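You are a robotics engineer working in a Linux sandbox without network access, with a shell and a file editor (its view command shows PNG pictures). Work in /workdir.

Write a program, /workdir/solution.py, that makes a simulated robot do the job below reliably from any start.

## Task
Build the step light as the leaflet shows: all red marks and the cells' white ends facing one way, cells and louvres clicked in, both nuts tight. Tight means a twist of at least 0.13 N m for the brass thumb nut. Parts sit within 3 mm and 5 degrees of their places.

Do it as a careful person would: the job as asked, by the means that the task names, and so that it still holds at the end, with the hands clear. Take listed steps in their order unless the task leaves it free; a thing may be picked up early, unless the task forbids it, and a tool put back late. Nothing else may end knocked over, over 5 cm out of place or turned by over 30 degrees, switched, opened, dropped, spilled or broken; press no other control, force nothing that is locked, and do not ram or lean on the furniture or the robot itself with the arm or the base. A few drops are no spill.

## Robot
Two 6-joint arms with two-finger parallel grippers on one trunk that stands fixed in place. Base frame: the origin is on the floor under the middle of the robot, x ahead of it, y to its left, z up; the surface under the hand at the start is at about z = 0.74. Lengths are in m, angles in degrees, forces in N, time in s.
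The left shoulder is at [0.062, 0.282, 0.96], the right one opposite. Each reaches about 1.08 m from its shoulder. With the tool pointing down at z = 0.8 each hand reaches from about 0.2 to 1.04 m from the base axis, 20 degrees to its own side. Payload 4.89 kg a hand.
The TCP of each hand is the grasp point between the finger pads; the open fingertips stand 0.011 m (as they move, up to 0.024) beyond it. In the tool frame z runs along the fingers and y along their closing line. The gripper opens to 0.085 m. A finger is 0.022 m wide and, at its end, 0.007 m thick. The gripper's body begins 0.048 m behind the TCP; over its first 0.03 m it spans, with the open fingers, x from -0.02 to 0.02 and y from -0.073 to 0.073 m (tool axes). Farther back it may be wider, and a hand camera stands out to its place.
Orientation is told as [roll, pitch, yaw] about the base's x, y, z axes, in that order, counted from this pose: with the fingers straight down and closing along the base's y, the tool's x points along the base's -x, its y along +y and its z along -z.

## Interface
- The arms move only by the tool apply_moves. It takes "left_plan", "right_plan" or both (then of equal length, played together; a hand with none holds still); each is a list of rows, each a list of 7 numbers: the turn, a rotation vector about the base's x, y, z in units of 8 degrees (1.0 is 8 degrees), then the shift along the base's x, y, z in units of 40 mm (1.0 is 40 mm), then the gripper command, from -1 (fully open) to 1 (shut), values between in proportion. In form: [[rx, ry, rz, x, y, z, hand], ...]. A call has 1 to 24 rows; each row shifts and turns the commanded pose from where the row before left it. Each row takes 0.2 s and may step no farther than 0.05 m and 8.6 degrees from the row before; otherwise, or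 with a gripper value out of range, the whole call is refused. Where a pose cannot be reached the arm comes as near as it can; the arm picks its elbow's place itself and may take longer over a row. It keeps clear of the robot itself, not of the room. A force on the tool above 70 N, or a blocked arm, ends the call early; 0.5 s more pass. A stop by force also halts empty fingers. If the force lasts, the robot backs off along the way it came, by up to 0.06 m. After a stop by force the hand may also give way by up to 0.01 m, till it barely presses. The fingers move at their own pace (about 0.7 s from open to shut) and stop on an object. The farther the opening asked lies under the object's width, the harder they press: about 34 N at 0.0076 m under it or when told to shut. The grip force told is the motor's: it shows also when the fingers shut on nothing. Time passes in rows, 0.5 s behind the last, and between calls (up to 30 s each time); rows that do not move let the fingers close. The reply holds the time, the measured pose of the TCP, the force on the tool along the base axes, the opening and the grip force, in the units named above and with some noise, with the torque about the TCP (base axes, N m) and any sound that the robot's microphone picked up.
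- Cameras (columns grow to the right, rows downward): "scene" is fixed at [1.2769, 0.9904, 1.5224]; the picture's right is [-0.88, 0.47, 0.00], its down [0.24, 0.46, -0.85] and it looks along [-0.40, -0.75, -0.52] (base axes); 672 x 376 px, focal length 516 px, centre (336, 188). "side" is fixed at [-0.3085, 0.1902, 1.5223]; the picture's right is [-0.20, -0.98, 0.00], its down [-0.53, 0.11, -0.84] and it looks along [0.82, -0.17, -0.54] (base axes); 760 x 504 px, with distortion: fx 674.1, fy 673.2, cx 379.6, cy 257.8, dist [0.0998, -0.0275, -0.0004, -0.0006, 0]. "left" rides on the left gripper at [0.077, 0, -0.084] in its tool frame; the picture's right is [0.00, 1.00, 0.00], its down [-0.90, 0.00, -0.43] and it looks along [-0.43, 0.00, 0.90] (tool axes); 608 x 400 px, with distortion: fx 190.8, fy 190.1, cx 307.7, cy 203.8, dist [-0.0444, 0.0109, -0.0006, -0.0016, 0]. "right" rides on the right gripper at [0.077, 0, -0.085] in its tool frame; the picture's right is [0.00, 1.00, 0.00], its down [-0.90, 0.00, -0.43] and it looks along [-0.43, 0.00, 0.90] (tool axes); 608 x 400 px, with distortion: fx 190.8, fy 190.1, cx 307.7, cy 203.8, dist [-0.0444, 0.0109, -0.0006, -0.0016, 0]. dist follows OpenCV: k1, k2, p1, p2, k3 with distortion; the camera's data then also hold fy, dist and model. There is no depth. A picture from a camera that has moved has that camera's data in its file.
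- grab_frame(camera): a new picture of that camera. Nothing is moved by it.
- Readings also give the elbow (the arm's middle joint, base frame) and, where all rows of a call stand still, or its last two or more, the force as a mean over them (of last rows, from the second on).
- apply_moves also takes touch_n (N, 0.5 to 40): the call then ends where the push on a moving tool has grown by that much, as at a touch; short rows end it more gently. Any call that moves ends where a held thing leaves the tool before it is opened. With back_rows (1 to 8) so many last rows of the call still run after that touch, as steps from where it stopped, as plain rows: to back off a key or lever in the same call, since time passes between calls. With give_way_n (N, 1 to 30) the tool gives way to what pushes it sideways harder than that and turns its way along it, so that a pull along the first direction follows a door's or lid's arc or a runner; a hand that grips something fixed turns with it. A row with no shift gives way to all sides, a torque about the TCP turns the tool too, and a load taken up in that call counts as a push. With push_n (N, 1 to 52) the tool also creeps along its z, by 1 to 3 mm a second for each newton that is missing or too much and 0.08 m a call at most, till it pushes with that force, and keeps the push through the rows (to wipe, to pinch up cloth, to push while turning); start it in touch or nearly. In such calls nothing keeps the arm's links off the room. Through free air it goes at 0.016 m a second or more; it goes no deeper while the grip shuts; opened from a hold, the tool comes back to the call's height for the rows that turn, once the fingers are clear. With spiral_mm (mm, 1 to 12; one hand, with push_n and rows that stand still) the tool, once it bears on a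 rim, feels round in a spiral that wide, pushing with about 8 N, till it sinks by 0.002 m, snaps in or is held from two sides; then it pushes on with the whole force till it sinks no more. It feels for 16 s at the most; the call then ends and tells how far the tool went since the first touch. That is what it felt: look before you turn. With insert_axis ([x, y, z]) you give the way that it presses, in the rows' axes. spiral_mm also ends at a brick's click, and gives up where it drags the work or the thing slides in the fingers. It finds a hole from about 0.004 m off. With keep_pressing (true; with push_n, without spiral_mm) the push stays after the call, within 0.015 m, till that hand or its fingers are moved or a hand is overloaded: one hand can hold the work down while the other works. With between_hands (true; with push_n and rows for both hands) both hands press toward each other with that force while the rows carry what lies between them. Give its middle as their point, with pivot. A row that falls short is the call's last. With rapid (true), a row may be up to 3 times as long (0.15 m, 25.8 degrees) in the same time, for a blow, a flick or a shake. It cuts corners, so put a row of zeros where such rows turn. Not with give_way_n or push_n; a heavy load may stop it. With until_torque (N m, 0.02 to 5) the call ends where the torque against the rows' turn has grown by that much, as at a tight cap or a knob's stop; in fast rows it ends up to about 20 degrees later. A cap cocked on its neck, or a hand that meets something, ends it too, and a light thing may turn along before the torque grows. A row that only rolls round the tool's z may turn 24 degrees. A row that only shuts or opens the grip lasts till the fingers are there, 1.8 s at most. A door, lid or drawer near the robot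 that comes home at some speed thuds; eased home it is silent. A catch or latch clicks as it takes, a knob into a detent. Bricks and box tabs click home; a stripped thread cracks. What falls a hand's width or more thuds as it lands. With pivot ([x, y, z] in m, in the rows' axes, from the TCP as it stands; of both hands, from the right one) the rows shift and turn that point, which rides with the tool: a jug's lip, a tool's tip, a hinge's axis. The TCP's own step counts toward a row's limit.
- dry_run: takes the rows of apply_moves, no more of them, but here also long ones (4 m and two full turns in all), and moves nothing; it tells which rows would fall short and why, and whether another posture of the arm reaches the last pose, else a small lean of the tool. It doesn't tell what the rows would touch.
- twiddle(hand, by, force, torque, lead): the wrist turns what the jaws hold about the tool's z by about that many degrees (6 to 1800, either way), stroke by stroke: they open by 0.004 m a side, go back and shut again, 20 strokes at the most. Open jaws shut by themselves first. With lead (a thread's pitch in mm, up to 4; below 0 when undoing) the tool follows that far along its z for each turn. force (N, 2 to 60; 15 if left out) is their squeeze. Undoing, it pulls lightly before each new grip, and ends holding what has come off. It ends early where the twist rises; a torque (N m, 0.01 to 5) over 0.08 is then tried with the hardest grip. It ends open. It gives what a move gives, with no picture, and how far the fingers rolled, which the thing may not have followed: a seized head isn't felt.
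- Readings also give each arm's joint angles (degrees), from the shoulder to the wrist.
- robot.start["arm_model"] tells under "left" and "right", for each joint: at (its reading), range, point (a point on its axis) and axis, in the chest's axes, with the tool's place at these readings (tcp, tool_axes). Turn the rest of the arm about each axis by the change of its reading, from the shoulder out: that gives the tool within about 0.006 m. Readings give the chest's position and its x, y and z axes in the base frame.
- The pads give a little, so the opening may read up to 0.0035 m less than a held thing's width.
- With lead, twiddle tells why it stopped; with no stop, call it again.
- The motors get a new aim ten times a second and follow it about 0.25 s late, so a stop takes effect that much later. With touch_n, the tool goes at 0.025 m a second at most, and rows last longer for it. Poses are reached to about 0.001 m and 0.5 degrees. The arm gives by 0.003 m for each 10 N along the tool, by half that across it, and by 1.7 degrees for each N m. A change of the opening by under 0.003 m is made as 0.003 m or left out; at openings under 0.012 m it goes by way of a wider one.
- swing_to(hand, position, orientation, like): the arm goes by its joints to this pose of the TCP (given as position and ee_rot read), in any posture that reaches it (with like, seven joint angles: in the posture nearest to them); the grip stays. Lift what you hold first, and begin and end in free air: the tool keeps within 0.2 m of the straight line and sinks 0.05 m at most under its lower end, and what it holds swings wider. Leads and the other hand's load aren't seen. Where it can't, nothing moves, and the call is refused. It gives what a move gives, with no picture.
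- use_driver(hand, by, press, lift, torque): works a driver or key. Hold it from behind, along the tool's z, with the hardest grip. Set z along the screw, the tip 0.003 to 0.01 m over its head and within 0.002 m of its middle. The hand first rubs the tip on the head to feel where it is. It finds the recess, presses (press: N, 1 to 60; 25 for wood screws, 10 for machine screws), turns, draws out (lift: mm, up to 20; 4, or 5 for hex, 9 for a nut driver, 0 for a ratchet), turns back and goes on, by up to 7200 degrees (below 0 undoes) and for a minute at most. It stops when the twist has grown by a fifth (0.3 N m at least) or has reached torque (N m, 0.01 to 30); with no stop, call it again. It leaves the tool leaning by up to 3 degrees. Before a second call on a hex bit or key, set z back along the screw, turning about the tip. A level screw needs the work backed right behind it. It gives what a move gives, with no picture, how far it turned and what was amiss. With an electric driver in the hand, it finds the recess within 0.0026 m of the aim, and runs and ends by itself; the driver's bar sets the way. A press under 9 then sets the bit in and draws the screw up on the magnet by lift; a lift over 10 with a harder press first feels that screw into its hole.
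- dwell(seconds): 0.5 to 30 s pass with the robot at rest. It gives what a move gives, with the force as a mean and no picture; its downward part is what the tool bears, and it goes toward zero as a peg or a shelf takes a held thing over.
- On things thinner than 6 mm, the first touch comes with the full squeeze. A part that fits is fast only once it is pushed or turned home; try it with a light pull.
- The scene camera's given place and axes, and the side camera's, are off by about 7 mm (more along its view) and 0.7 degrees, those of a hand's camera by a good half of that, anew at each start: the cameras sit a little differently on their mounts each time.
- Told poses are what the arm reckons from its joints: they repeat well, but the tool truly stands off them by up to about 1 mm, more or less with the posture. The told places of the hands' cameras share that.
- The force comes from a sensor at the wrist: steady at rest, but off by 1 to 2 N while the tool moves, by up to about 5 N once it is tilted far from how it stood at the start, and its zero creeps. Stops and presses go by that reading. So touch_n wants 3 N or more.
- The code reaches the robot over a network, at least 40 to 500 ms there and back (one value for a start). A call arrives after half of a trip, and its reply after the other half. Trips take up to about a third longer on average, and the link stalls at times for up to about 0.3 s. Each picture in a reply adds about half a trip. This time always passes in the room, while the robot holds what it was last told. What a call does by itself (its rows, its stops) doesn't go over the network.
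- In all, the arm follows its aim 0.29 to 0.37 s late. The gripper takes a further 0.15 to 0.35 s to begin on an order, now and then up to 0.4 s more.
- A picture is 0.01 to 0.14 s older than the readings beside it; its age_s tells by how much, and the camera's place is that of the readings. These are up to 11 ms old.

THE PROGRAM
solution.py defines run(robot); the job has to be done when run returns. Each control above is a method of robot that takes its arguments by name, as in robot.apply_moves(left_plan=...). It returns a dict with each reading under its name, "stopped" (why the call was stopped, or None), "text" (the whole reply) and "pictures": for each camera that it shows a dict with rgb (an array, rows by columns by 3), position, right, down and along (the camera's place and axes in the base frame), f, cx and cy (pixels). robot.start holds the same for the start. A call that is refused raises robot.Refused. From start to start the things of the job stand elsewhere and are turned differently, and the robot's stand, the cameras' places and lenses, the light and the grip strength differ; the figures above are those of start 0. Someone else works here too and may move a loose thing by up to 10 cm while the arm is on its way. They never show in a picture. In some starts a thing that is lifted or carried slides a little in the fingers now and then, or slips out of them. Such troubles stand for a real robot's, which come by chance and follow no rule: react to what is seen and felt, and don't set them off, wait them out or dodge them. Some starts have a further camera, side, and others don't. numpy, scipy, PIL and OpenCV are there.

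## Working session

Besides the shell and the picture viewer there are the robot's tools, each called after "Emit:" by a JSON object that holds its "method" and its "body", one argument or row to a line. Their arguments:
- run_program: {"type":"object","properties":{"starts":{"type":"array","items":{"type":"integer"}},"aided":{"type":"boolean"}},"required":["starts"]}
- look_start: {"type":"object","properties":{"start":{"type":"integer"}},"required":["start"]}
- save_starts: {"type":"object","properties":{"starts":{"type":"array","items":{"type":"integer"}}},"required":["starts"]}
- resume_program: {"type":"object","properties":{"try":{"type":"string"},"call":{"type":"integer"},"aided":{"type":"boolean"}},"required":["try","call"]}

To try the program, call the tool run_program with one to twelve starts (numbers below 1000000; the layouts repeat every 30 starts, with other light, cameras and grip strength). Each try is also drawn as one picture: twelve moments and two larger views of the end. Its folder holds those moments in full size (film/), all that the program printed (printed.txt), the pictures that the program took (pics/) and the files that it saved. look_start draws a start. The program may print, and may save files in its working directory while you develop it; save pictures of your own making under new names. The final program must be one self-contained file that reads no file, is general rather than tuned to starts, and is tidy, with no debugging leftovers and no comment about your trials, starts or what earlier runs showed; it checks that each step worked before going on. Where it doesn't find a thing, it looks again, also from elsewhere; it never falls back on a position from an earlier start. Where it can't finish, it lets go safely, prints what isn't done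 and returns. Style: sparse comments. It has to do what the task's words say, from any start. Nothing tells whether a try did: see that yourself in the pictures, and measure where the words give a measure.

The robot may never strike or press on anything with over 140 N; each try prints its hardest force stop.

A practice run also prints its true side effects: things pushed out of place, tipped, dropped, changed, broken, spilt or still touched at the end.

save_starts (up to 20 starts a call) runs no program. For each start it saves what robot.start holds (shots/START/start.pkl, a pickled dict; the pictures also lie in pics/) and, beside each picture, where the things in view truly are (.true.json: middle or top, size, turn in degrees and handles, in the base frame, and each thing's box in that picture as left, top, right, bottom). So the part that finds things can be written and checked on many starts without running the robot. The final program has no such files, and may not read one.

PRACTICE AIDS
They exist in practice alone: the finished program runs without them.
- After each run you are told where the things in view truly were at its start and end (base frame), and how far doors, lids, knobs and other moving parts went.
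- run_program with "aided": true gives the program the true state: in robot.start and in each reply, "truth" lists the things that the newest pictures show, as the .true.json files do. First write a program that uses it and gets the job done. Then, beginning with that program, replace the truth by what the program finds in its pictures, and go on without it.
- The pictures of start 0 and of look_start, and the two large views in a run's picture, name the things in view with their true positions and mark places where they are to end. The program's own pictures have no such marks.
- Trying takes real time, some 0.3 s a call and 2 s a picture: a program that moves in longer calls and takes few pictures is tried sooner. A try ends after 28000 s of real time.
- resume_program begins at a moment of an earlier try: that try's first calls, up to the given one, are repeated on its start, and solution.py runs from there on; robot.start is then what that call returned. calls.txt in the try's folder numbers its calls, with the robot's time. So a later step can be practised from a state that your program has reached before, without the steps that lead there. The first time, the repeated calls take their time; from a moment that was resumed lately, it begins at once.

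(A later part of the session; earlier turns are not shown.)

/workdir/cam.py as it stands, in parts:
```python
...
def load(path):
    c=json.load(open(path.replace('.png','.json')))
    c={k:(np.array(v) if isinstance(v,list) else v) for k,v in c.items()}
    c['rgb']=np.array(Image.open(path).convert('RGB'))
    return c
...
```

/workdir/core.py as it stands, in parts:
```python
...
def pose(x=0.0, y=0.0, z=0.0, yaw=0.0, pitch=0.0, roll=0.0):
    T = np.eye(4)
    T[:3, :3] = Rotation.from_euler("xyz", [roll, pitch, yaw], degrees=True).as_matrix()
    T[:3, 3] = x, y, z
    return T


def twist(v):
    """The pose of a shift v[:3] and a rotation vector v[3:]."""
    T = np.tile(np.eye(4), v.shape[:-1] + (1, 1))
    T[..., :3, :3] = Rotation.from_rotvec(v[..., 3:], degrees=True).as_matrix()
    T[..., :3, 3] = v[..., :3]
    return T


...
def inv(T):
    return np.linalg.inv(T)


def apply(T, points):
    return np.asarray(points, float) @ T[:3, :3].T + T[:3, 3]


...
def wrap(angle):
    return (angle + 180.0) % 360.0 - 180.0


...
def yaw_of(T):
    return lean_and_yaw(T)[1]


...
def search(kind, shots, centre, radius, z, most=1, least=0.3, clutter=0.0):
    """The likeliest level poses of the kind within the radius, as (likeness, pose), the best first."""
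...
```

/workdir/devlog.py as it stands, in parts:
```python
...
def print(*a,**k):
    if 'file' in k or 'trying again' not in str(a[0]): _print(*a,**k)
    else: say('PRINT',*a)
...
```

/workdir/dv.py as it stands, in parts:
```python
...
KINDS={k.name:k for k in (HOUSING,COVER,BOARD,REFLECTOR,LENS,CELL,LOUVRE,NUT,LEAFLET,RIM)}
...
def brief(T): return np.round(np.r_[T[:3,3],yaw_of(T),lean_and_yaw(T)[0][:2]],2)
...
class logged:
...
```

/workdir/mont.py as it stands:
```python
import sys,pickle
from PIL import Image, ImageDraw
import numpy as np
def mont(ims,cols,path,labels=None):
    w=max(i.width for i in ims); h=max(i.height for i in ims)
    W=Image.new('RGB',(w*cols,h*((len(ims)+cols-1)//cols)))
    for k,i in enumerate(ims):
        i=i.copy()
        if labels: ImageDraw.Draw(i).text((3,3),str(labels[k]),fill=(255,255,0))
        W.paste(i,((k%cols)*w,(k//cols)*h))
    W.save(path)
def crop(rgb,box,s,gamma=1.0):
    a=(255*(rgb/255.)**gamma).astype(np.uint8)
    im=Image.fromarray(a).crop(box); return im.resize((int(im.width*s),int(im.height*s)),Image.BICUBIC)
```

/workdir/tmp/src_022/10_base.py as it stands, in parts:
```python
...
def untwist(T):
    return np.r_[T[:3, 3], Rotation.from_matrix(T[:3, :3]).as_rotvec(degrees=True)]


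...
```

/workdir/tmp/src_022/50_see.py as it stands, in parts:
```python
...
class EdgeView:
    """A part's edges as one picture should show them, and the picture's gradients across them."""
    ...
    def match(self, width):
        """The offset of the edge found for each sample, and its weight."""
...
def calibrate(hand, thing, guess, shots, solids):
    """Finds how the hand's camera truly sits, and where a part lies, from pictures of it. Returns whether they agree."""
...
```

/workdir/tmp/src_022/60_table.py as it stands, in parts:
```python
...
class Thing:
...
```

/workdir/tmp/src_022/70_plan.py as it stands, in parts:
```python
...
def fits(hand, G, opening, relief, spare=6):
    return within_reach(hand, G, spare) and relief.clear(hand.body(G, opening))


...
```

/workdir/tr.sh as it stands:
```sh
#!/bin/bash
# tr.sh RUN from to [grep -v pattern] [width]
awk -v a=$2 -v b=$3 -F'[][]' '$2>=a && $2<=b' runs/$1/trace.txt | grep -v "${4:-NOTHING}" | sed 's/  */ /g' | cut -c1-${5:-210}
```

```bash
cd /workdir && ./tr.sh 022_start93 12 41 "DISCOVER\|discover" 150; cat dv.py; cat tmp/v1.py
```

```text
[12] frame left # 4
[13] apply l 7 t=27.4 [ 850. 230.1 1059.9] [0.1, -15.0, 0.0] F [0.81, -0.58, -0.05] M [0.08, 0.0, 0.02] w 85.3 0.0 
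[14] frame left # 5
[14] TUNE left housing[678.07 153. 740. -42.65 0. 0. ] cover[ 800.26 1.34 740. -123.34 0. 0. ]
[15] apply l 11 t=34.9 [692.8 138.7 840.5] [-0.2, 0.0, -42.8] F [0.17, 0.22, 0.17] M [-0.01, 0.08, 0.0] w 85.3 0.0 
[16] frame left # 6
[17] apply l 6 t=37.5 [722.2 112.8 910.1] [-0.1, 0.0, -42.3] F [-0.11, 0.09, 0.08] M [-0.05, 0.01, -0.02] w 85.3 0.1 
[18] frame left # 7
[19] apply l 6 t=40.1 [740.5 177.3 834.7] [0.2, 0.0, -42.8] F [0.17, -0.11, -0.05] M [0.06, -0.06, 0.0] w 85.3 0.1 
[20] frame left # 8
[21] apply l 7 t=42.9 [651.7 108.9 835.5] [0.1, -20.2, -42.6] F [0.63, -0.61, -0.13] M [0.02, 0.1, -0.04] w 85.3 0.0 
[22] frame left # 9
[23] apply l 16 t=47.5 [726.1 204.9 839.1] [-0.2, 0.2, 47.2] F [-0.04, -0.48, -0.09] M [0.07, -0.03, 0.0] w 85.3 0.0 
[24] frame left # 10
[25] apply l 24 t=53.8 [631.4 103.7 839. ] [0.0, 0.2, -128.9] F [0.3, 0.2, -0.1] M [-0.03, 0.04, -0.01] w 85.3 0.0 
[26] apply l 3 t=55.4 [629.6 101.5 839. ] [0.0, 0.2, -132.7] F [0.35, 0.13, 0.22] M [-0.04, 0.09, -0.02] w 85.3 0.1 
[27] frame left # 11
[27] tuned True [-0.44 3.4 8.57 -0.25 -0.5 0.34] housing[685.66 154.06 740. -43.14 0. 0. ] cover[ 800.26 1.34 740. -123.34 0. 0. ]
[27] TUNE right housing[685.66 154.06 740. -43.14 0. 0. ] cover[ 800.26 1.34 740. -123.34 0. 0. ]
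[28] apply l 21 t=61.7 [ 339.9 470.7 1100. ] [-0.1, 0.0, 0.2] F [0.0, -0.04, 0.08] M [0.05, 0.06, -0.01] w 85.3 0.1 
[29] apply r 24 t=67.5 [700.5 138.5 839.5] [0.0, -0.1, -43.5] F [-0.25, -0.27, 0.24] M [0.09, -0.07, 0.02] w 85.3 0.0 
[30] frame right # 12
[31] apply r 6 t=70.2 [729.5 113.1 910.2] [0.1, -0.1, -42.9] F [-1.0, -0.45, 0.43] M [0.06, -0.14, -0.02] w 85.3 0.1 
[32] frame right # 13
[33] apply r 6 t=72.8 [744.3 174.9 834.6] [0.1, -0.1, -42.9] F [-0.7, 0.11, -0.11] M [-0.03, -0.11, 0.0] w 85.3 0.1 
[34] frame right # 14
[35] apply r 6 t=75.6 [658.6 110.1 835.4] [0.2, -19.8, -43.3] F [-0.39, -0.02, 0.12] M [-0.09, -0.05, -0.02] w 85.3 0.0 
[36] frame right # 15
[37] apply r 16 t=80.2 [726.6 198.6 840.2] [0.1, 0.0, 46.8] F [-1.19, -0.08, 0.31] M [-0.02, -0.17, 0.0] w 85.3 0.0 
[38] frame right # 16
[39] apply r 24 t=86.5 [639.4 104.9 840.5] [-0.1, 0.2, -129.6] F [-0.1, 0.4, 0.0] M [-0.03, 0.0, 0.0] w 85.3 0.1 
[40] apply r 3 t=88.2 [637.6 102.8 840. ] [-0.1, 0.1, -133.3] F [-0.69, 0.16, -0.46] M [-0.03, -0.07, -0.01] w 85.3 0.1 
[41] frame right # 17
[41] tuned True [-6.15 -2.05 9.05 0.12 -0.14 -0.62] housing[685.76 151.54 740. -42.51 0. -0. ] cover[ 800.26 1.34 740. -123.34 0. 0. ]
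[41] FILL cell@-57
[41] PICK cell[ 591.72 54.96 746. -111.85 0. 0. ] right cost 0.9 hold [ 0. 0. 26.75 180. 0. 0. ]
import json,glob,pickle,types,numpy as np,cv2
import core
from core import *
from PIL import Image, ImageDraw
from mont import mont,crop
KIND={'housing':'housing','board':'board','reflector':'reflector','lens':'lens','cover':'cover','cell':'cell','nut':'nut','louvre':'louvre','leaflet':'leaflet'}
def truth(s):
    T={}
    for f in sorted(glob.glob(f'shots/{s%30}/pics/*.true.json')):
        for t in json.load(open(f))['things']:
            k=KIND.get(t['name'].split()[-1],t['name'])
            T[(k,tuple(t['centre']))]=(k,pose(t['centre'][0]*1e3,t['centre'][1]*1e3,t['foot_top_z'][0]*1e3,t['yaw']))
    return list(T.values())
def shot(l,hands):
    h=hands.setdefault(l['hand'],types.SimpleNamespace(name=l['hand'],mount=l['mount'],lens_fix=np.eye(4),load=None))
    h.at=camera_pose(l['pic'])@inv(l['mount']); h.opening=l['opening']; h.load=l.get('load')
    s=Shot(l['pic'],h); s.raw=l['pic']['rgb']; return s
def survey_shots(s):
    H={}; return [shot(l,H) for l in pickle.load(open(f'runs/007_start{s}/log.pkl','rb'))]
KINDS={k.name:k for k in (HOUSING,COVER,BOARD,REFLECTOR,LENS,CELL,LOUVRE,NUT,LEAFLET,RIM)}
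KINDS.update({k.name+'*%d'%i:a for k in list(KINDS.values()) for i,a in enumerate(k.aspects) if i}); KINDS.update({k.name+'*9':k.back for k in (BOARD,)})
def overlay(S,items,bx=None,sc=3,gamma=0.7,pad=25):
    pts=[]
    for kind,T in items:
        if kind.edges:
            r=kind.edges(apply(inv(T),S.camera[:3,3])); P=apply(T,r[:,:3]); P=P[S.sees(P)]
        else: P=apply(T,np.vstack([p for m,p in kind.looks]))
        pts.append(S.project(P))
    pts=np.vstack(pts) if pts else np.zeros((0,2))
    if bx is None: bx=(*np.maximum(pts.min(0)-pad,0).astype(int),*np.minimum(pts.max(0)+pad,[608,400]).astype(int))
    im=crop(S.raw,tuple(int(v) for v in bx),sc,gamma); d=ImageDraw.Draw(im)
    for u,v in (pts+0.5-bx[:2])*sc: d.ellipse([u-.7,v-.7,u+.7,v+.7],fill=(0,255,255))
    return im
def hands_of(s):
    r=types.SimpleNamespace(start=pickle.load(open(f'shots/{s}/start.pkl','rb')))
    return {n:Hand(r,n) for n in('left','right')}
def close_ups():
    H=hands_of(0); S=[]
    for l in pickle.load(open('runs/004_start0/log.pkl','rb')):
        H[l['hand']].note(l['read']); s=Shot(l['pic'],H[l['hand']]); s.raw=l['pic']['rgb']; S.append(s)
    return S
def brief(T): return np.round(np.r_[T[:3,3],yaw_of(T),lean_and_yaw(T)[0][:2]],2)
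np.set_printoptions(suppress=True,linewidth=200,precision=2)
class logged:
    def __init__(s,run):
        s.L=pickle.load(open((glob.glob(f'runs/{run}/log.pkl')+glob.glob(f'runs/*{run}*/log.pkl'))[0],'rb')); s.C={}
    def __len__(s): return len(s.L)
    def __getitem__(s,i):
        if isinstance(i,slice): return [s[k] for k in range(len(s.L))[i]]
        if i not in s.C:
            if len(s.C)>24: s.C.pop(next(iter(s.C)))
            l=s.L[i]; pic=dict(l['pic']); pic['rgb']=cv2.imdecode(pic['rgb'],1)
            load=l['load'] and types.SimpleNamespace(kind=KINDS[l['load'][0]],in_hand=l['load'][1])
            h=types.SimpleNamespace(name=l['hand'],mount=l['mount'],lens_fix=l['fix'],load=load,opening=l['opening'],at=l['at'])
            x=s.C[i]=Shot(pic,h); x.raw=pic['rgb']; x.info=l; x.load=load; x.index=i
        return s.C[i]
def resid(kind,T,shots,key,solids=(),width=2.0):
    """mean outward offset in mm, grouped by key(point,outward)"""
    out={}
    for s in shots:
        rows=kind.edges(apply(inv(T),s.camera[:3,3])); rows=rows[s.sees(apply(T,rows[:,:3]),[(T,kind.boxes[1:]),*solids])]
        v=EdgeView(kind,T,s,solids,5)
        if not v.count: continue
        off,w=v.match(width)
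        for r,o,ww,n,p in zip(rows,off,w,v.normal,v.pixels):
            k=key(r)
            if k is None: continue
            name,d=k; sc=(s.project(apply(T,[r[:3]+0.1*np.array(d)]))[0]-p)@n/0.1
            if abs(sc)>0.3: out.setdefault(name,[]).append((o/sc,ww))
    return {k:(round(float(np.median(np.array(v)[:,0])),2),round(float(np.std(np.array(v)[:,0])),2),round(float(np.mean(np.array(v)[:,1])),1),len(v)) for k,v in sorted(out.items())}
import sys; sys.path.insert(0,'/workdir')
from dv import *
run=sys.argv[1]; ids=[int(a) for a in sys.argv[2:]]
S=logged(run)
mont([crop(S[i].raw,(0,0,608,400),1.3,0.8) for i in ids],2,'tmp/a.png',ids)
```

```bash
cd /workdir && cat > tmp/cal.py <<'E'
import sys; sys.path.insert(0,'/workdir')
from dv import *
def calshots(run,h):
    S=logged(run); F=pickle.load(open(f'runs/{run}/fits.pkl','rb'))
    fs=[f for f in F if f['spread'][0]==4.0 and S.L[f['shots'][0]]['hand']==h]
    ids=[f['shots'][0] for f in fs]
    shots=[S[i] for i in ids]; hand=shots[0].hand
    for s in shots: s.hand=hand
    hand.lens_fix=np.eye(4); hand.calibrated=False
    return hand,shots,fs
if __name__=='__main__':
    run,h=sys.argv[1:3]
    hand,shots,fs=calshots(run,h)
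    for f in fs: print(f['shots'],brief(f['pose']),'%.2f'%f['support'])
    th=Thing(KINDS[fs[0]['kind']],fs[0]['guess'])
    print('guess',brief(fs[0]['guess']))
    print(calibrate(hand,th,fs[0]['guess'],shots,fs[0]['solids']),untwist(hand.lens_fix),brief(th.pose))
    out=[]
    for s in shots:
        v=EdgeView(th.kind,th.pose,s,fs[0]['solids'],3); bx=(60,0,550,330); sc=1.6
        im=crop(s.raw,bx,sc,0.75); d=ImageDraw.Draw(im); off,w=v.match(1.0)
        print(v.count,np.mean((abs(off)<0.8)*np.sqrt(w)))
        for (u,q),o,ww in zip((v.pixels+0.5-bx[:2])*sc,off,w): d.ellipse([u-1,q-1,u+1,q+1],fill=(0,255,0) if abs(o)<0.8 and ww>0.3 else (255,0,255) if ww>0.3 else (0,255,255))
        out.append(im)
    mont(out,2,'tmp/a.png')
E
python3 tmp/cal.py 022_start93 left
```

```text
[6] [681.35 160.57 746.13 -42.6    0.07   0.3 ] 1.00
[7] [681.19 160.65 745.39 -42.61   0.02   0.04] 1.00
[8] [683.04 157.96 744.26 -42.91   0.57   0.66] 0.87
[9] [694.89 156.85 733.57 -42.71  -0.14   0.18] 0.98
[10] [680.47 159.29 737.95 -42.82   0.03   0.03] 0.09
[11] [683.19 166.6  745.89 -42.62  -0.06  -0.07] 0.78
guess [683.85 160.08 740.   -42.57   0.     0.  ]
True [-0.76  3.58  8.4  -0.2  -0.38  0.32] [685.64 154.16 740.   -43.06  -0.     0.  ]
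160 0.9922380646640067
143 0.9903397916890204
131 0.7032089709603512
123 0.5322518618148443
160 0.17890803570537894
160 0.829239068762931
```

View /workdir/tmp/a.png

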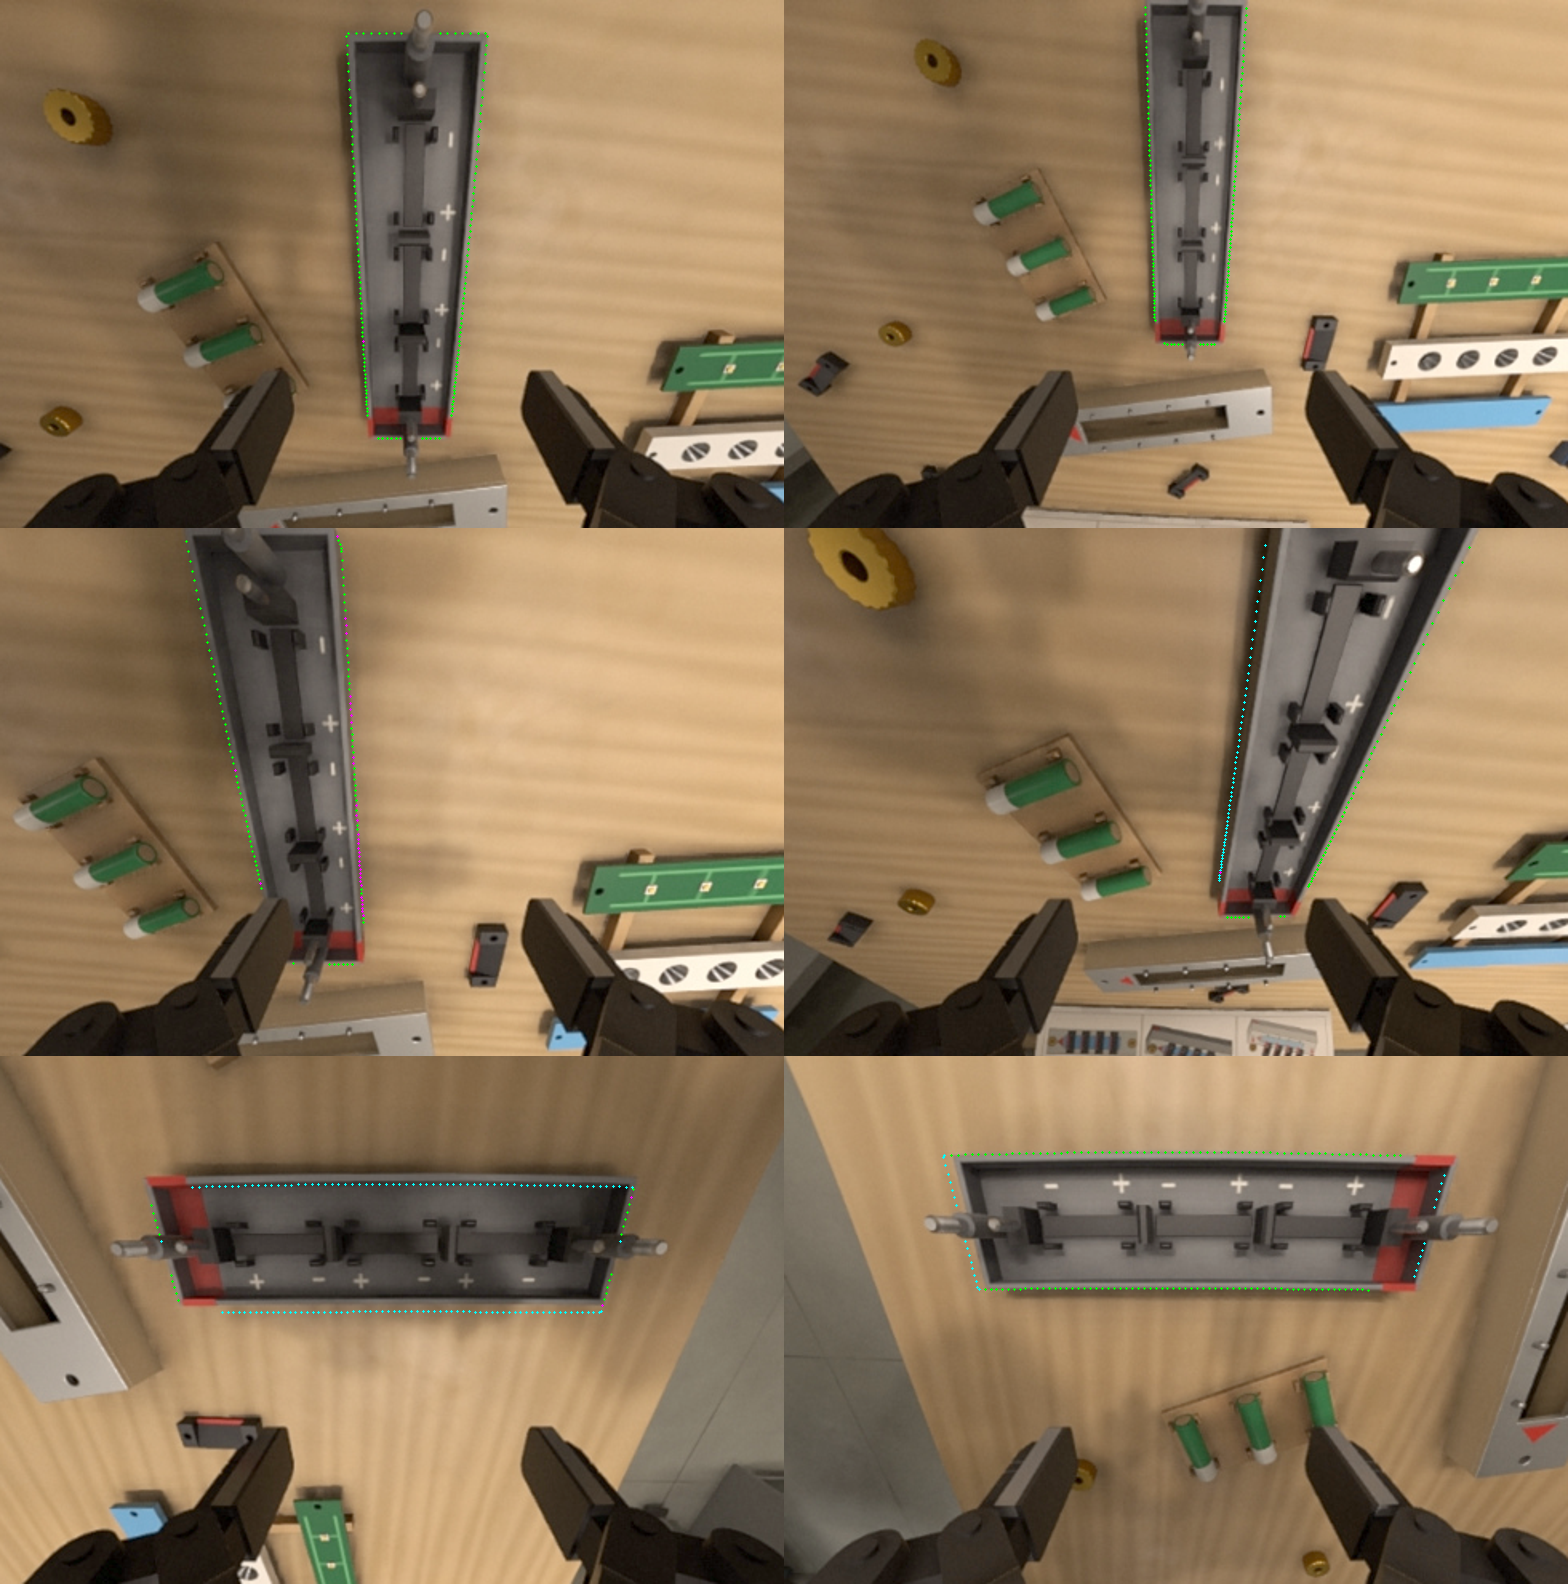

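```bash
cd /workdir && ./tr.sh 022_start86 318 362 "frame" 170 | cut -c1-170 | head -90
```

```text
[318] fit 95 louvre [78] [ 770.59 105.97 812.11 -155.57 0.16 -0.2 ] d [-0.35 -0.19 0. -0. 0. 0.05] sup 1.00 n 70 err [0.07 0.1 0.17]
[318] fit 96 louvre [79] [ 714.17 207.7 811.4 -155.55 -0.23 0.15] d [-0.35 -0.16 0. 0. 0. 0.13] sup 1.00 n 70 err [0.07 0.11 0.16]
[318] fit 97 cover [78, 79] [ 746.22 160.52 758.01 -155.58 -0.01 0.01] d [ 0.32 -0.06 0. -0. -0.01 0.24] sup 0.86 n 254 err [0.04 0.04 0.03]
[318] doubt 0.08
[318] LOWER right [696.83 137.93 809.71 24.29 -0.01 0.01] louvre@54
[319] apply r 5 t=665.3 [696.7 137.8 834. ] [0.0, 0.0, 24.2] F [-0.31, 0.18, 0.41] M [-0.09, -0.04, 0.0] w 53.9 33.6 
[319] trimmed [ 0.17 0.06 -24.29 -0. 0.01 0.09]
[320] apply r 5 {'touch_n': 8} t=667.2 [696.8 138.3 818.2] [0.0, 0.0, 24.2] F [0.1, 0.2, 0.0] M [-0.06, 0.0, 0.01] w 53.9 33.6 
[321] apply r 9 {'touch_n': 8} t=670.0 [697.2 138.2 810.6] [0.1, 0.0, 24.2] F [0.1, 0.7, 1.2] M [-0.12, 0.02, 0.02] w 53.9 32.7 stopped in row 9 (right hand): 
[322] apply r 2 t=673.6 [697.2 138.2 810.6] [0.1, 0.0, 24.2] F [0.26, 0.62, 0.36] M [-0.13, 0.03, 0.02] w 53.9 32.8 
[323] apply r 4 {'touch_n': 20} t=675.3 [697.5 138.5 810.4] [0.1, -0.2, 24.2] F [-1.8, -1.0, 12.4] M [-0.16, 0.11, 0.02] w 53.9 33.6 
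[324] apply r 2 t=676.6 [697.6 138.4 810.6] [0.1, -0.2, 24.2] F [0.3, 0.5, 0.6] M [-0.1, 0.04, 0.01] w 53.9 33.1 
[325] apply r 5 {'touch_n': 32} t=678.6 [697.8 138.4 809.3] [0.1, -0.2, 24.2] F [-4.5, -3.3, 18.1] M [-0.19, 0.2, 0.04] w 53.9 33.4 heard: snap
[326] apply r 2 t=679.9 [697.8 138.4 809.3] [0.2, -0.2, 24.2] F [-0.1, 0.6, 2.6] M [-0.13, 0.08, 0.04] w 53.9 33.3 
[326] lower -> True [ 1.08 0.03 -0.41 0.2 -0.21 -0.09]
[327] apply r 2 t=681.6 [697.7 138.4 808.9] [0.1, -0.2, 24.2] F [0.02, 0.63, 0.71] M [-0.1, -0.04, 0.03] w 64.4 0.1 
[328] apply r 5 t=683.6 [697.7 138.3 829.7] [0.2, -0.2, 24.2] F [0.01, 0.16, 0.25] M [-0.04, 0.05, 0.01] w 64.4 0.0 
[329] shows black 1.00
[329] seated True
[329] FILL nut@-101
[329] PICK nut[609.42 -62.35 740. 0. 0. 0. ] left cost 4.0 hold [ 0. 0. 26.45 180. 0. 0. ]
[330] apply r 24 t=689.9 [ 340.4 -471.2 1100.4] [-0.2, -0.1, -0.2] F [-0.39, 0.26, 0.49] M [-0.12, 0.04, 0.0] w 64.4 0.0 
[331] apply l 22 t=695.3 [609.5 -62.9 840.7] [0.1, -0.1, -30.0] F [1.39, -1.18, 1.4] M [0.07, 0.2, 0.0] w 38.5 0.0 
[332] fit 98 nut [81] [610.29 -62.46 740. 150. -0. -0. ] d [ 0.6 -0.41 -0. -0. 0. 0. ] sup 1.00 n 74 err [0.14 0.1 4. ]
[333] apply l 3 t=697.5 [610.4 -62.2 834.4] [0.1, -0.1, -30.0] F [1.2, -1.11, 1.21] M [0.15, 0.17, -0.02] w 38.5 0.0 
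[334] apply l 12 {'touch_n': 6} t=700.8 [610. -61.8 784.2] [0.1, -0.1, -30.0] F [1.0, -0.7, 0.9] M [0.1, 0.13, 0.0] w 38.5 0.0 
[335] fit 99 nut [82] [610.19 -62.32 740. 150. 0. -0. ] d [ 0.16 -0.07 -0. -0. 0. 0. ] sup 0.99 n 74 err [0.11 0.07 4. ]
[335] fit 100 nut [81, 82] [610.29 -62.39 740. 150.01 0. -0. ] d [-0.13 0.01 -0. -0. 0. 0. ] sup 0.99 n 148 err [0.08 0.06 4. ]
[336] apply l 7 {'touch_n': 6} t=703.8 [610.9 -62.4 766.1] [-0.4, 0.1, -30.0] F [1.3, -0.7, 1.4] M [0.08, 0.18, -0.01] w 38.5 0.2 
[337] apply l 2 t=706.1 [610.9 -62.4 766.2] [-0.4, 0.1, -30.0] F [1.18, -0.68, 1.63] M [0.09, 0.16, 0.0] w 22.0 37.3 
[338] apply l 17 t=710.5 [863.7 147.5 837.5] [-0.3, 0.3, 24.2] F [1.1, -1.4, 0.51] M [0.24, 0.08, -0.01] w 22.0 37.0 
[340] apply l 7 t=713.4 [813. 256.1 838.7] [0.0, 0.4, 24.7] F [1.06, -0.77, 0.51] M [0.18, 0.14, -0.01] w 22.0 37.2 
[341] fit 101 nut [83] [ 863.17 147.23 811.29 -155.76 -0.36 0.03] d [-0.01 -0.11 -0.01 0. -0. 0. ] sup 1.00 n 41 err [0.1 0.1 0.4]
[341] fit 102 nut [84] [ 812.37 255.88 812.49 -155.26 -0.12 0.26] d [ 0.01 -0.06 -0.01 -0. -0. 0. ] sup 0.98 n 41 err [0.1 0.11 0.4 ]
[341] fit 103 cover [83, 84] [ 745.79 160.91 758. -155.98 -0.01 0.01] d [ 0.23 -0.53 -0. 0. -0. -0.4 ] sup 0.83 n 176 err [0.13 0.06 0.06]
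[341] doubt 0.18
[341] LOWER left [838.26 201.76 814.19 24.05 -0.05 0.1 ] nut@-101
[342] apply l 5 t=716.0 [838.7 202.4 838.5] [0.2, -0.1, 24.3] F [1.16, -2.05, 0.46] M [0.27, 0.1, 0.0] w 22.0 36.9 
[343] apply l 7 t=718.4 [837.7 201.2 838.9] [-0.1, -0.3, 24.0] F [0.61, -0.77, 0.53] M [0.11, 0.07, 0.01] w 22.0 37.4 
[344] apply l 7 t=720.7 [838.7 201.8 838.7] [0.2, 0.3, 24.0] F [0.78, -1.03, 0.12] M [0.16, 0.09, 0.0] w 22.0 37.5 
[345] apply l 7 t=723.0 [838.5 201.7 838.3] [0.1, 0.7, 24.0] F [1.6, -1.26, 1.26] M [0.14, 0.22, -0.01] w 22.0 37.8 
[345] trimmed [ 0.1 0.11 -24.11 -0.11 -0.59 0.05]
[346] apply l 4 {'touch_n': 8} t=724.8 [838.8 201.8 827.1] [0.1, 0.7, 24.0] F [1.0, -1.0, 0.9] M [0.13, 0.15, -0.01] w 22.0 37.0 
[347] apply l 11 {'touch_n': 8} t=727.2 [838.7 201.5 824.2] [0.1, 0.7, 24.0] F [1.4, -0.8, 0.9] M [0.09, 0.18, -0.01] w 22.0 37.1 stopped in row 8 (left hand): 
[347] lower -> False [ 0.28 -0.42 10.01 0.11 0.59 -0.05]
[348] apply l 2 t=728.5 [838.8 201.5 824.2] [0.1, 0.7, 24.0] F [1.3, -0.73, 0.87] M [0.09, 0.16, 0.0] w 22.0 37.5 
[349] apply l 6 t=730.7 [862.2 147.5 837.7] [-0.2, -0.1, 24.0] F [0.82, -1.28, 0.43] M [0.14, 0.06, -0.01] w 21.7 36.1 
[351] apply l 7 t=733.6 [813.8 256.5 838.4] [0.2, -0.1, 24.0] F [1.04, -1.06, 0.28] M [0.17, 0.12, 0.0] w 21.7 35.9 
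[352] fit 104 nut [85] [ 861.82 147.39 811.48 -155.95 -0.1 -0.29] d [-0.05 -0.09 -0.01 0. -0. 0. ] sup 1.00 n 41 err [0.1 0.11 0.4 ]
[352] fit 105 nut [86] [ 813.36 256.44 812.18 -155.97 0.19 -0.08] d [-0.04 -0. -0.01 -0. -0. 0. ] sup 1.00 n 40 err [0.1 0.11 0.4 ]
[352] fit 106 cover [85, 86] [ 746.07 160.92 758. -155.87 -0.01 0.01] d [-0.27 0.1 0. 0. 0. 0.11] sup 0.83 n 156 err [0.11 0.08 0.06]
[352] doubt 0.17
[352] LOWER left [838.43 201.93 814.2 24.16 -0.05 0.1 ] nut@-101
[353] apply l 5 t=736.2 [838.3 201.8 838.3] [-0.2, 0.3, 24.0] F [1.82, -1.55, 0.92] M [0.18, 0.24, 0.0] w 21.7 36.5 
[354] apply l 7 t=738.5 [838.6 202.1 838.7] [-0.2, 0.2, 24.1] F [1.34, -0.2, 0.77] M [0.05, 0.24, 0.0] w 21.7 36.2 
[354] trimmed [ -0.14 -0.01 -24.5 0.19 -0.09 0.06]
[355] apply l 4 {'touch_n': 8} t=740.3 [838.6 202. 827.2] [-0.2, 0.1, 24.1] F [0.7, -0.5, 0.9] M [0.07, 0.11, -0.01] w 21.7 36.5 
[356] apply l 11 {'touch_n': 8} t=742.6 [838.7 201.8 824.1] [-0.2, 0.1, 24.1] F [1.0, -1.3, 1.8] M [0.19, 0.12, 0.0] w 21.7 36.4 stopped in row 7 (left hand): 
[356] lower -> False [ 0.17 -0.22 9.9 -0.19 -0.01 -0.06]
[357] apply l 2 t=743.9 [838.6 201.8 824.1] [-0.2, 0.1, 24.1] F [0.99, -1.46, 1.13] M [0.21, 0.14, 0.0] w 21.7 36.0 
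[358] apply l 6 t=746.1 [862.5 147.5 837.9] [0.0, 0.2, 24.1] F [1.54, -1.05, 0.59] M [0.13, 0.19, -0.01] w 21.7 35.9 
[360] apply l 7 t=749.0 [813.8 256.8 838.1] [0.0, 0.2, 24.1] F [1.46, -1.24, 0.33] M [0.22, 0.26, 0.01] w 21.7 36.4 
[361] fit 107 nut [87] [ 861.95 147.44 811.68 -155.9 -0.04 0.08] d [-0.01 -0.11 -0.01 0. -0. 0. ] sup 1.00 n 41 err [0.1 0.1 0.4]
[361] fit 108 nut [88] [ 813.29 256.62 811.88 -155.86 -0.03 0.09] d [-0. 0.02 -0.01 -0. 0. 0. ] sup 0.99 n 40 err [0.1 0.11 0.4 ]
[361] fit 109 cover [87, 88] [ 746.11 160.93 758. -155.88 -0.01 0.01] d [-0.03 0.01 -0. 0. -0. -0. ] sup 0.82 n 156 err [0.13 0.09 0.07]
[361] doubt 0.19
[361] LOWER left [838.12 202.56 814.2 24.15 -0.05 0.1 ] nut@-101
[362] apply l 5 t=751.6 [838.5 202.8 838.7] [0.0, 0.2, 24.1] F [1.33, -1.13, 0.43] M [0.1, 0.13, -0.02] w 21.7 36.2 
```

```bash
cd /workdir && cat > tmp/miss.py <<'E'
import sys,re,glob; sys.path.insert(0,'/workdir')
from core import *
np.set_printoptions(suppress=True,linewidth=200,precision=2)
num=lambda s:np.array(s.split(),float)
def P(v): return twist(np.r_[v[:3],v[4:6],0])@pose(yaw=v[3])
for d in sorted(glob.glob(f'runs/{sys.argv[1]}')):
    print(d)
    for l in open(d+'/trace.txt'):
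        m=re.search(r'fit \d+ (\w+) (\[.*?\]) \[(.*?)\] d \[(.*?)\] sup ([\d.]+) n (\d+)',l)
        if m and m.group(1)=='cover': C=P(num(m.group(3))); cd=num(m.group(4)); sup=m.group(5),m.group(6)
        if m and m.group(1) in('nut','louvre'): ih=num(m.group(4)); ihs=m.group(5)
        m=re.search(r'\[(\d+)\] LOWER (\w+) \[(.*?)\] (\w+)@(-?\d+)',l)
        if m: call,hand,G,kind,x=m.groups(); G=P(num(G)); x=float(x)
        m=re.search(r'lower -> (\w+) \[(.*)\]',l)
        if m and kind in sys.argv[2:]:
            v=num(m.group(2)); at=G@twist(v)
            print(' ',call,hand[0],kind[:3],'%4d'%x,m.group(1)[0],'gap %.1f'%v[2],'at',at[:2,3],'in cover',apply(inv(C),at[:3,3])[:2]-[x,0],'off',v[[0,1,3,4,5]],'face %.0f'%wrap(yaw_of(G)-yaw_of(C)),'cov d',cd[[0,1,5]],*sup,'ih',ih[[0,1,5]],ihs)
E
python3 tmp/miss.py '022_start86' nut;  python3 tmp/miss.py '022_start90' nut louvre; python3 tmp/miss.py '022_start84' nut louvre
```

```text
runs/022_start86
  341 l nut -101 F gap 10.0 at [838.7 201.5] in cover [-0.38  0.75] off [ 0.28 -0.42  0.11  0.59 -0.05] face -180 cov d [ 0.23 -0.53 -0.4 ] 0.83 176 ih [ 0.01 -0.06  0.  ] 0.98
  352 l nut -101 F gap 9.9 at [838.69 201.81] in cover [-0.23  0.56] off [ 0.17 -0.22 -0.19 -0.01 -0.06] face -180 cov d [-0.27  0.1   0.11] 0.83 156 ih [-0.04 -0.    0.  ] 1.00
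  361 l nut -101 F gap 9.9 at [838.2 202.4] in cover [ 0.02 -0.21] off [-0.01 -0.18  0.01  0.09 -0.05] face -180 cov d [-0.03  0.01 -0.  ] 0.82 156 ih [-0.    0.02  0.  ] 0.99
  370 l nut -101 F gap 10.1 at [838.8  201.19] in cover [0.47 1.31] off [-0.08 -0.32  0.31  0.29  0.06] face -180 cov d [-0.5  -0.19 -0.02] 0.85 173 ih [-0.02 -0.11  0.  ] 1.00
  380 l nut -101 F gap 10.1 at [838.4 201.8] in cover [0.12 0.39] off [-0.18 -0.03  0.01  0.28  0.12] face -180 cov d [0.48 0.27 0.05] 0.84 182 ih [0.03 0.05 0.  ] 1.00
  402 l nut -101 T gap 7.5 at [838.4  202.61] in cover [-0.21 -0.25] off [0.29 0.18 0.01 0.18 0.2 ] face -180 cov d [-0.01 -0.24 -0.08] 0.84 172 ih [ 0.84 -0.05  0.  ] 0.93
  446 r nut  101 F gap 9.6 at [653.71 118.2 ] in cover [0.3  0.53] off [ 0.26  0.02  0.11 -0.02  0.14] face -180 cov d [0.55 0.69 0.16] 0.85 200 ih [ 0.1  -0.17  0.  ] 1.00
  454 r nut  101 F gap 9.7 at [652.1 118. ] in cover [1.82 0.06] off [-1.24  0.51 -0.19 -0.01 -0.2 ] face -180 cov d [ 0.01  0.1  -0.06] 0.82 186 ih [-0.03 -0.03  0.  ] 1.00
  462 r nut  101 F gap 8.3 at [653.6 118.8] in cover [ 0.22 -0.05] off [ 0.43 -0.07 -0.19 -0.21 -0.13] face -180 cov d [-0.09 -0.06  0.04] 0.82 184 ih [-0.01  0.01  0.  ] 1.00
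  471 r nut  101 F gap 9.8 at [651.79 116.21] in cover [1.74 1.36] off [-0.38 -0.23  0.01 -0.11 -0.16] face -180 cov d [1.2  0.16 0.03] 0.84 194 ih [-0.33 -0.01  0.  ] 1.00
  481 r nut  101 F gap 9.8 at [652.2  115.99] in cover [1.68 1.48] off [-0.8  -0.91  0.01 -0.21 -0.21] face -180 cov d [-0.23  0.16  0.04] 0.77 195 ih [0.05 0.01 0.  ] 1.00
  506 r nut  101 F gap 9.7 at [652.6  118.11] in cover [ 0.28 -0.06] off [ 0.29  0.22 -0.19 -0.01  0.07] face -180 cov d [ 0.16 -0.26  0.03] 0.84 197 ih [-0.12 -0.16  0.  ] 1.00
  515 r nut  101 F gap 9.9 at [653.7  117.11] in cover [-0.34  1.1 ] off [ 0.18  0.16 -0.09 -0.1  -0.21] face -180 cov d [ 0.03  0.42 -0.12] 0.82 201 ih [-0.03 -0.04  0.  ] 1.00
  524 r nut  101 T gap 5.5 at [653.9 118.8] in cover [-1.25 -0.09] off [0.96 0.03 0.   0.09 0.34] face -180 cov d [ 0.03 -0.36  0.05] 0.83 197 ih [-0.01  0.02  0.  ] 1.00
runs/022_start90
  208 l lou  -54 F gap 6.5 at [684.39  39.5 ] in cover [-1.54  0.45] off [ 0.2   0.11 -0.   -0.1   0.13] face -180 cov d [-0.04  0.38  0.04] 0.80 297 ih [ 1.44 -0.56 -0.02] 0.85
  218 l lou  -54 F gap 2.9 at [683.6  39.6] in cover [-0.78  0.78] off [-0.57 -0.15 -0.    0.2   0.18] face -180 cov d [-0.07  0.06 -0.03] 0.85 295 ih [ 0.02 -0.07 -0.08] 0.74
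  227 l lou  -54 F gap 6.3 at [684.1   39.59] in cover [-1.21  0.  ] off [-0.04 -0.09  0.1  -0.3  -0.07] face -180 cov d [ 0.04  0.26 -0.21] 0.80 294 ih [-0.03  0.01  0.04] 0.91
  238 l lou  -54 F gap 6.8 at [682.9  38.6] in cover [-0.83  1.41] off [-0.06 -0.11 -0.1  -0.3  -0.14] face -180 cov d [-0.07  0.13 -0.  ] 0.83 295 ih [ 0.   -0.14 -0.17] 0.75
  246 l lou  -54 F gap 6.8 at [684.3  38.6] in cover [-1.67  0.64] off [ 0.37  0.05 -0.2  -0.09  0.07] face -180 cov d [-0.25 -0.07  0.05] 0.84 295 ih [-0.02  0.05  0.16] 0.78
  270 l lou  -54 F gap 4.5 at [682.9  40.8] in cover [ 0.75 -0.22] off [-0.06  0.11 -0.21  0.19  0.09] face 180 cov d [0.05 0.02 0.01] 0.83 297 ih [-0.16 -0.28  0.15] 0.95
  299 l lou  -54 T gap -0.1 at [684.21  39.8 ] in cover [-1.21 -0.19] off [ 0.34  1.22 -0.2  -0.11  0.11] face -180 cov d [ 0.31 -0.05  0.01] 0.77 294 ih [ 0.22 -0.36 -0.12] 0.94
  324 r lou  -18 T gap -0.3 at [655.6  63.3] in cover [-0.25 -0.44] off [ 0.61  0.55  0.09 -0.21  0.01] face 180 cov d [ 0.06 -0.01  0.35] 0.82 317 ih [-0.11 -0.11  0.14] 0.90
  347 r lou   18 T gap -0.6 at [627.6  84.8] in cover [-1.12  0.54] off [ 0.94 -0.37  0.5  -0.01  0.04] face -180 cov d [ 0.16 -0.39  0.04] 0.81 299 ih [-0.12 -0.17 -0.2 ] 0.89
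  385 r lou   54 F gap 5.3 at [598.  108.7] in cover [ 1.06 -0.44] off [-0.48 -0.43  0.2  -0.19 -0.2 ] face -0 cov d [-0.13  0.7  -0.06] 0.68 219 ih [-1.49 -0.    0.2 ] 0.65
  430 r lou   54 T gap -0.6 at [598.7 108.8] in cover [ 0.25 -0.83] off [ 0.22 -0.95 -0.1   0.11 -0.16] face 0 cov d [ 0.32 -0.1  -0.02] 0.79 204 ih [ 0.45 -0.13 -0.08] 0.92
  452 r nut -101 F gap 9.6 at [720.   10.1] in cover [-0.47  1.08] off [ 0.16 -0.32 -0.1   0.09 -0.24] face 180 cov d [-0.64 -0.54 -0.2 ] 0.71 178 ih [ 0.3  -0.05  0.  ] 0.99
  463 r nut -101 F gap 9.7 at [719.7  10.1] in cover [-0.62  0.69] off [ 0.45  0.04 -0.1  -0.41  0.14] face 180 cov d [0.38 0.79 0.12] 0.81 182 ih [-0.14  0.03  0.  ] 0.90
  474 r nut -101 T gap 5.7 at [720.71  10.9 ] in cover [-0.8  -0.37] off [ 0.58  0.31  0.3   0.19 -0.29] face 180 cov d [-0.11 -0.5  -0.17] 0.77 179 ih [0.1  0.08 0.  ] 0.95
  498 r nut  101 T gap 5.5 at [561.7 138.1] in cover [ 0.04 -0.25] off [ 0.05  0.43  0.2  -0.02 -0.24] face 180 cov d [ 0.78  0.32 -0.05] 0.80 205 ih [-0.33 -0.01  0.  ] 0.95
runs/022_start84
  216 l lou  -54 F gap 3.8 at [489.7   85.99] in cover [-0.64 -0.69] off [-0.24 -0.42  0.2  -0.6   0.02] face -0 cov d [-0.18  0.3   0.03] 0.86 276 ih [0.34 0.27 0.05] 1.00
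  227 l lou  -54 T gap -0.2 at [489.7   87.01] in cover [ 0.05 -0.4 ] off [ 0.46 -0.11 -0.2  -0.    0.14] face -0 cov d [-0.06  0.42 -0.09] 0.84 275 ih [-0.01  0.03  0.04] 1.00
  252 r lou  -18 T gap -1.1 at [517.49 108.79] in cover [-0.36 -0.22] off [ 1.03 -0.02  0.31 -0.4   0.13] face 0 cov d [-0.28 -0.32 -0.13] 0.82 244 ih [ 0.3   0.2  -0.16] 1.00
  293 l lou   18 F gap 3.7 at [545.8 131.3] in cover [-0.09 -0.16] off [-0.08  0.33  0.1  -0.    0.06] face 180 cov d [-0.1   0.11  0.23] 0.84 277 ih [-0.26 -0.16  0.01] 0.89
  303 l lou   18 F gap 4.2 at [546.3 131.4] in cover [-0.13 -0.37] off [-0.05  0.6   0.1   0.1  -0.23] face -180 cov d [ 0.48 -0.02 -0.01] 0.89 273 ih [ 0.   -0.07 -0.01] 0.86
  313 l lou   18 F gap 4.6 at [547.1 131. ] in cover [ 0.2  -1.01] off [-0.3   0.47  0.   -0.01  0.17] face -180 cov d [ 0.06 -0.17 -0.01] 0.87 277 ih [-0.01  0.07 -0.01] 0.91
  324 l lou   18 T gap -0.4 at [545.5  131.69] in cover [-0.7   0.36] off [ 0.97  0.39 -0.1   0.09  0.24] face -180 cov d [0.07 0.15 0.03] 0.83 277 ih [-0.02 -0.05  0.01] 0.89
  361 l lou   54 T gap -0.2 at [575.3 155.1] in cover [ 0.86 -0.28] off [ 0.66 -0.05 -0.2   0.3  -0.35] face -0 cov d [0.34 0.48 0.03] 0.80 205 ih [0.4  0.23 0.05] 1.00
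  384 l nut -101 T gap 5.7 at [452.6  58.9] in cover [0.11 0.48] off [ 0.47  0.09 -0.1   0.19  0.18] face -0 cov d [-0.16  0.07  0.01] 0.76 155 ih [-0.03  0.26  0.  ] 0.90
  415 r nut  101 F gap 9.5 at [612.  185.5] in cover [1.46 0.84] off [ 0.52  0.68 -0.2  -0.11  0.23] face -0 cov d [ 0.18  0.97 -0.65] 0.82 212 ih [-0.09  0.16  0.  ] 1.00
  426 r nut  101 T gap 5.4 at [612.6 184.2] in cover [ 1.14 -0.62] off [ 0.38 -0.76  0.4  -0.01  0.02] face -0 cov d [-0.01 -0.13  0.11] 0.81 189 ih [0.18 0.03 0.  ] 1.00
```

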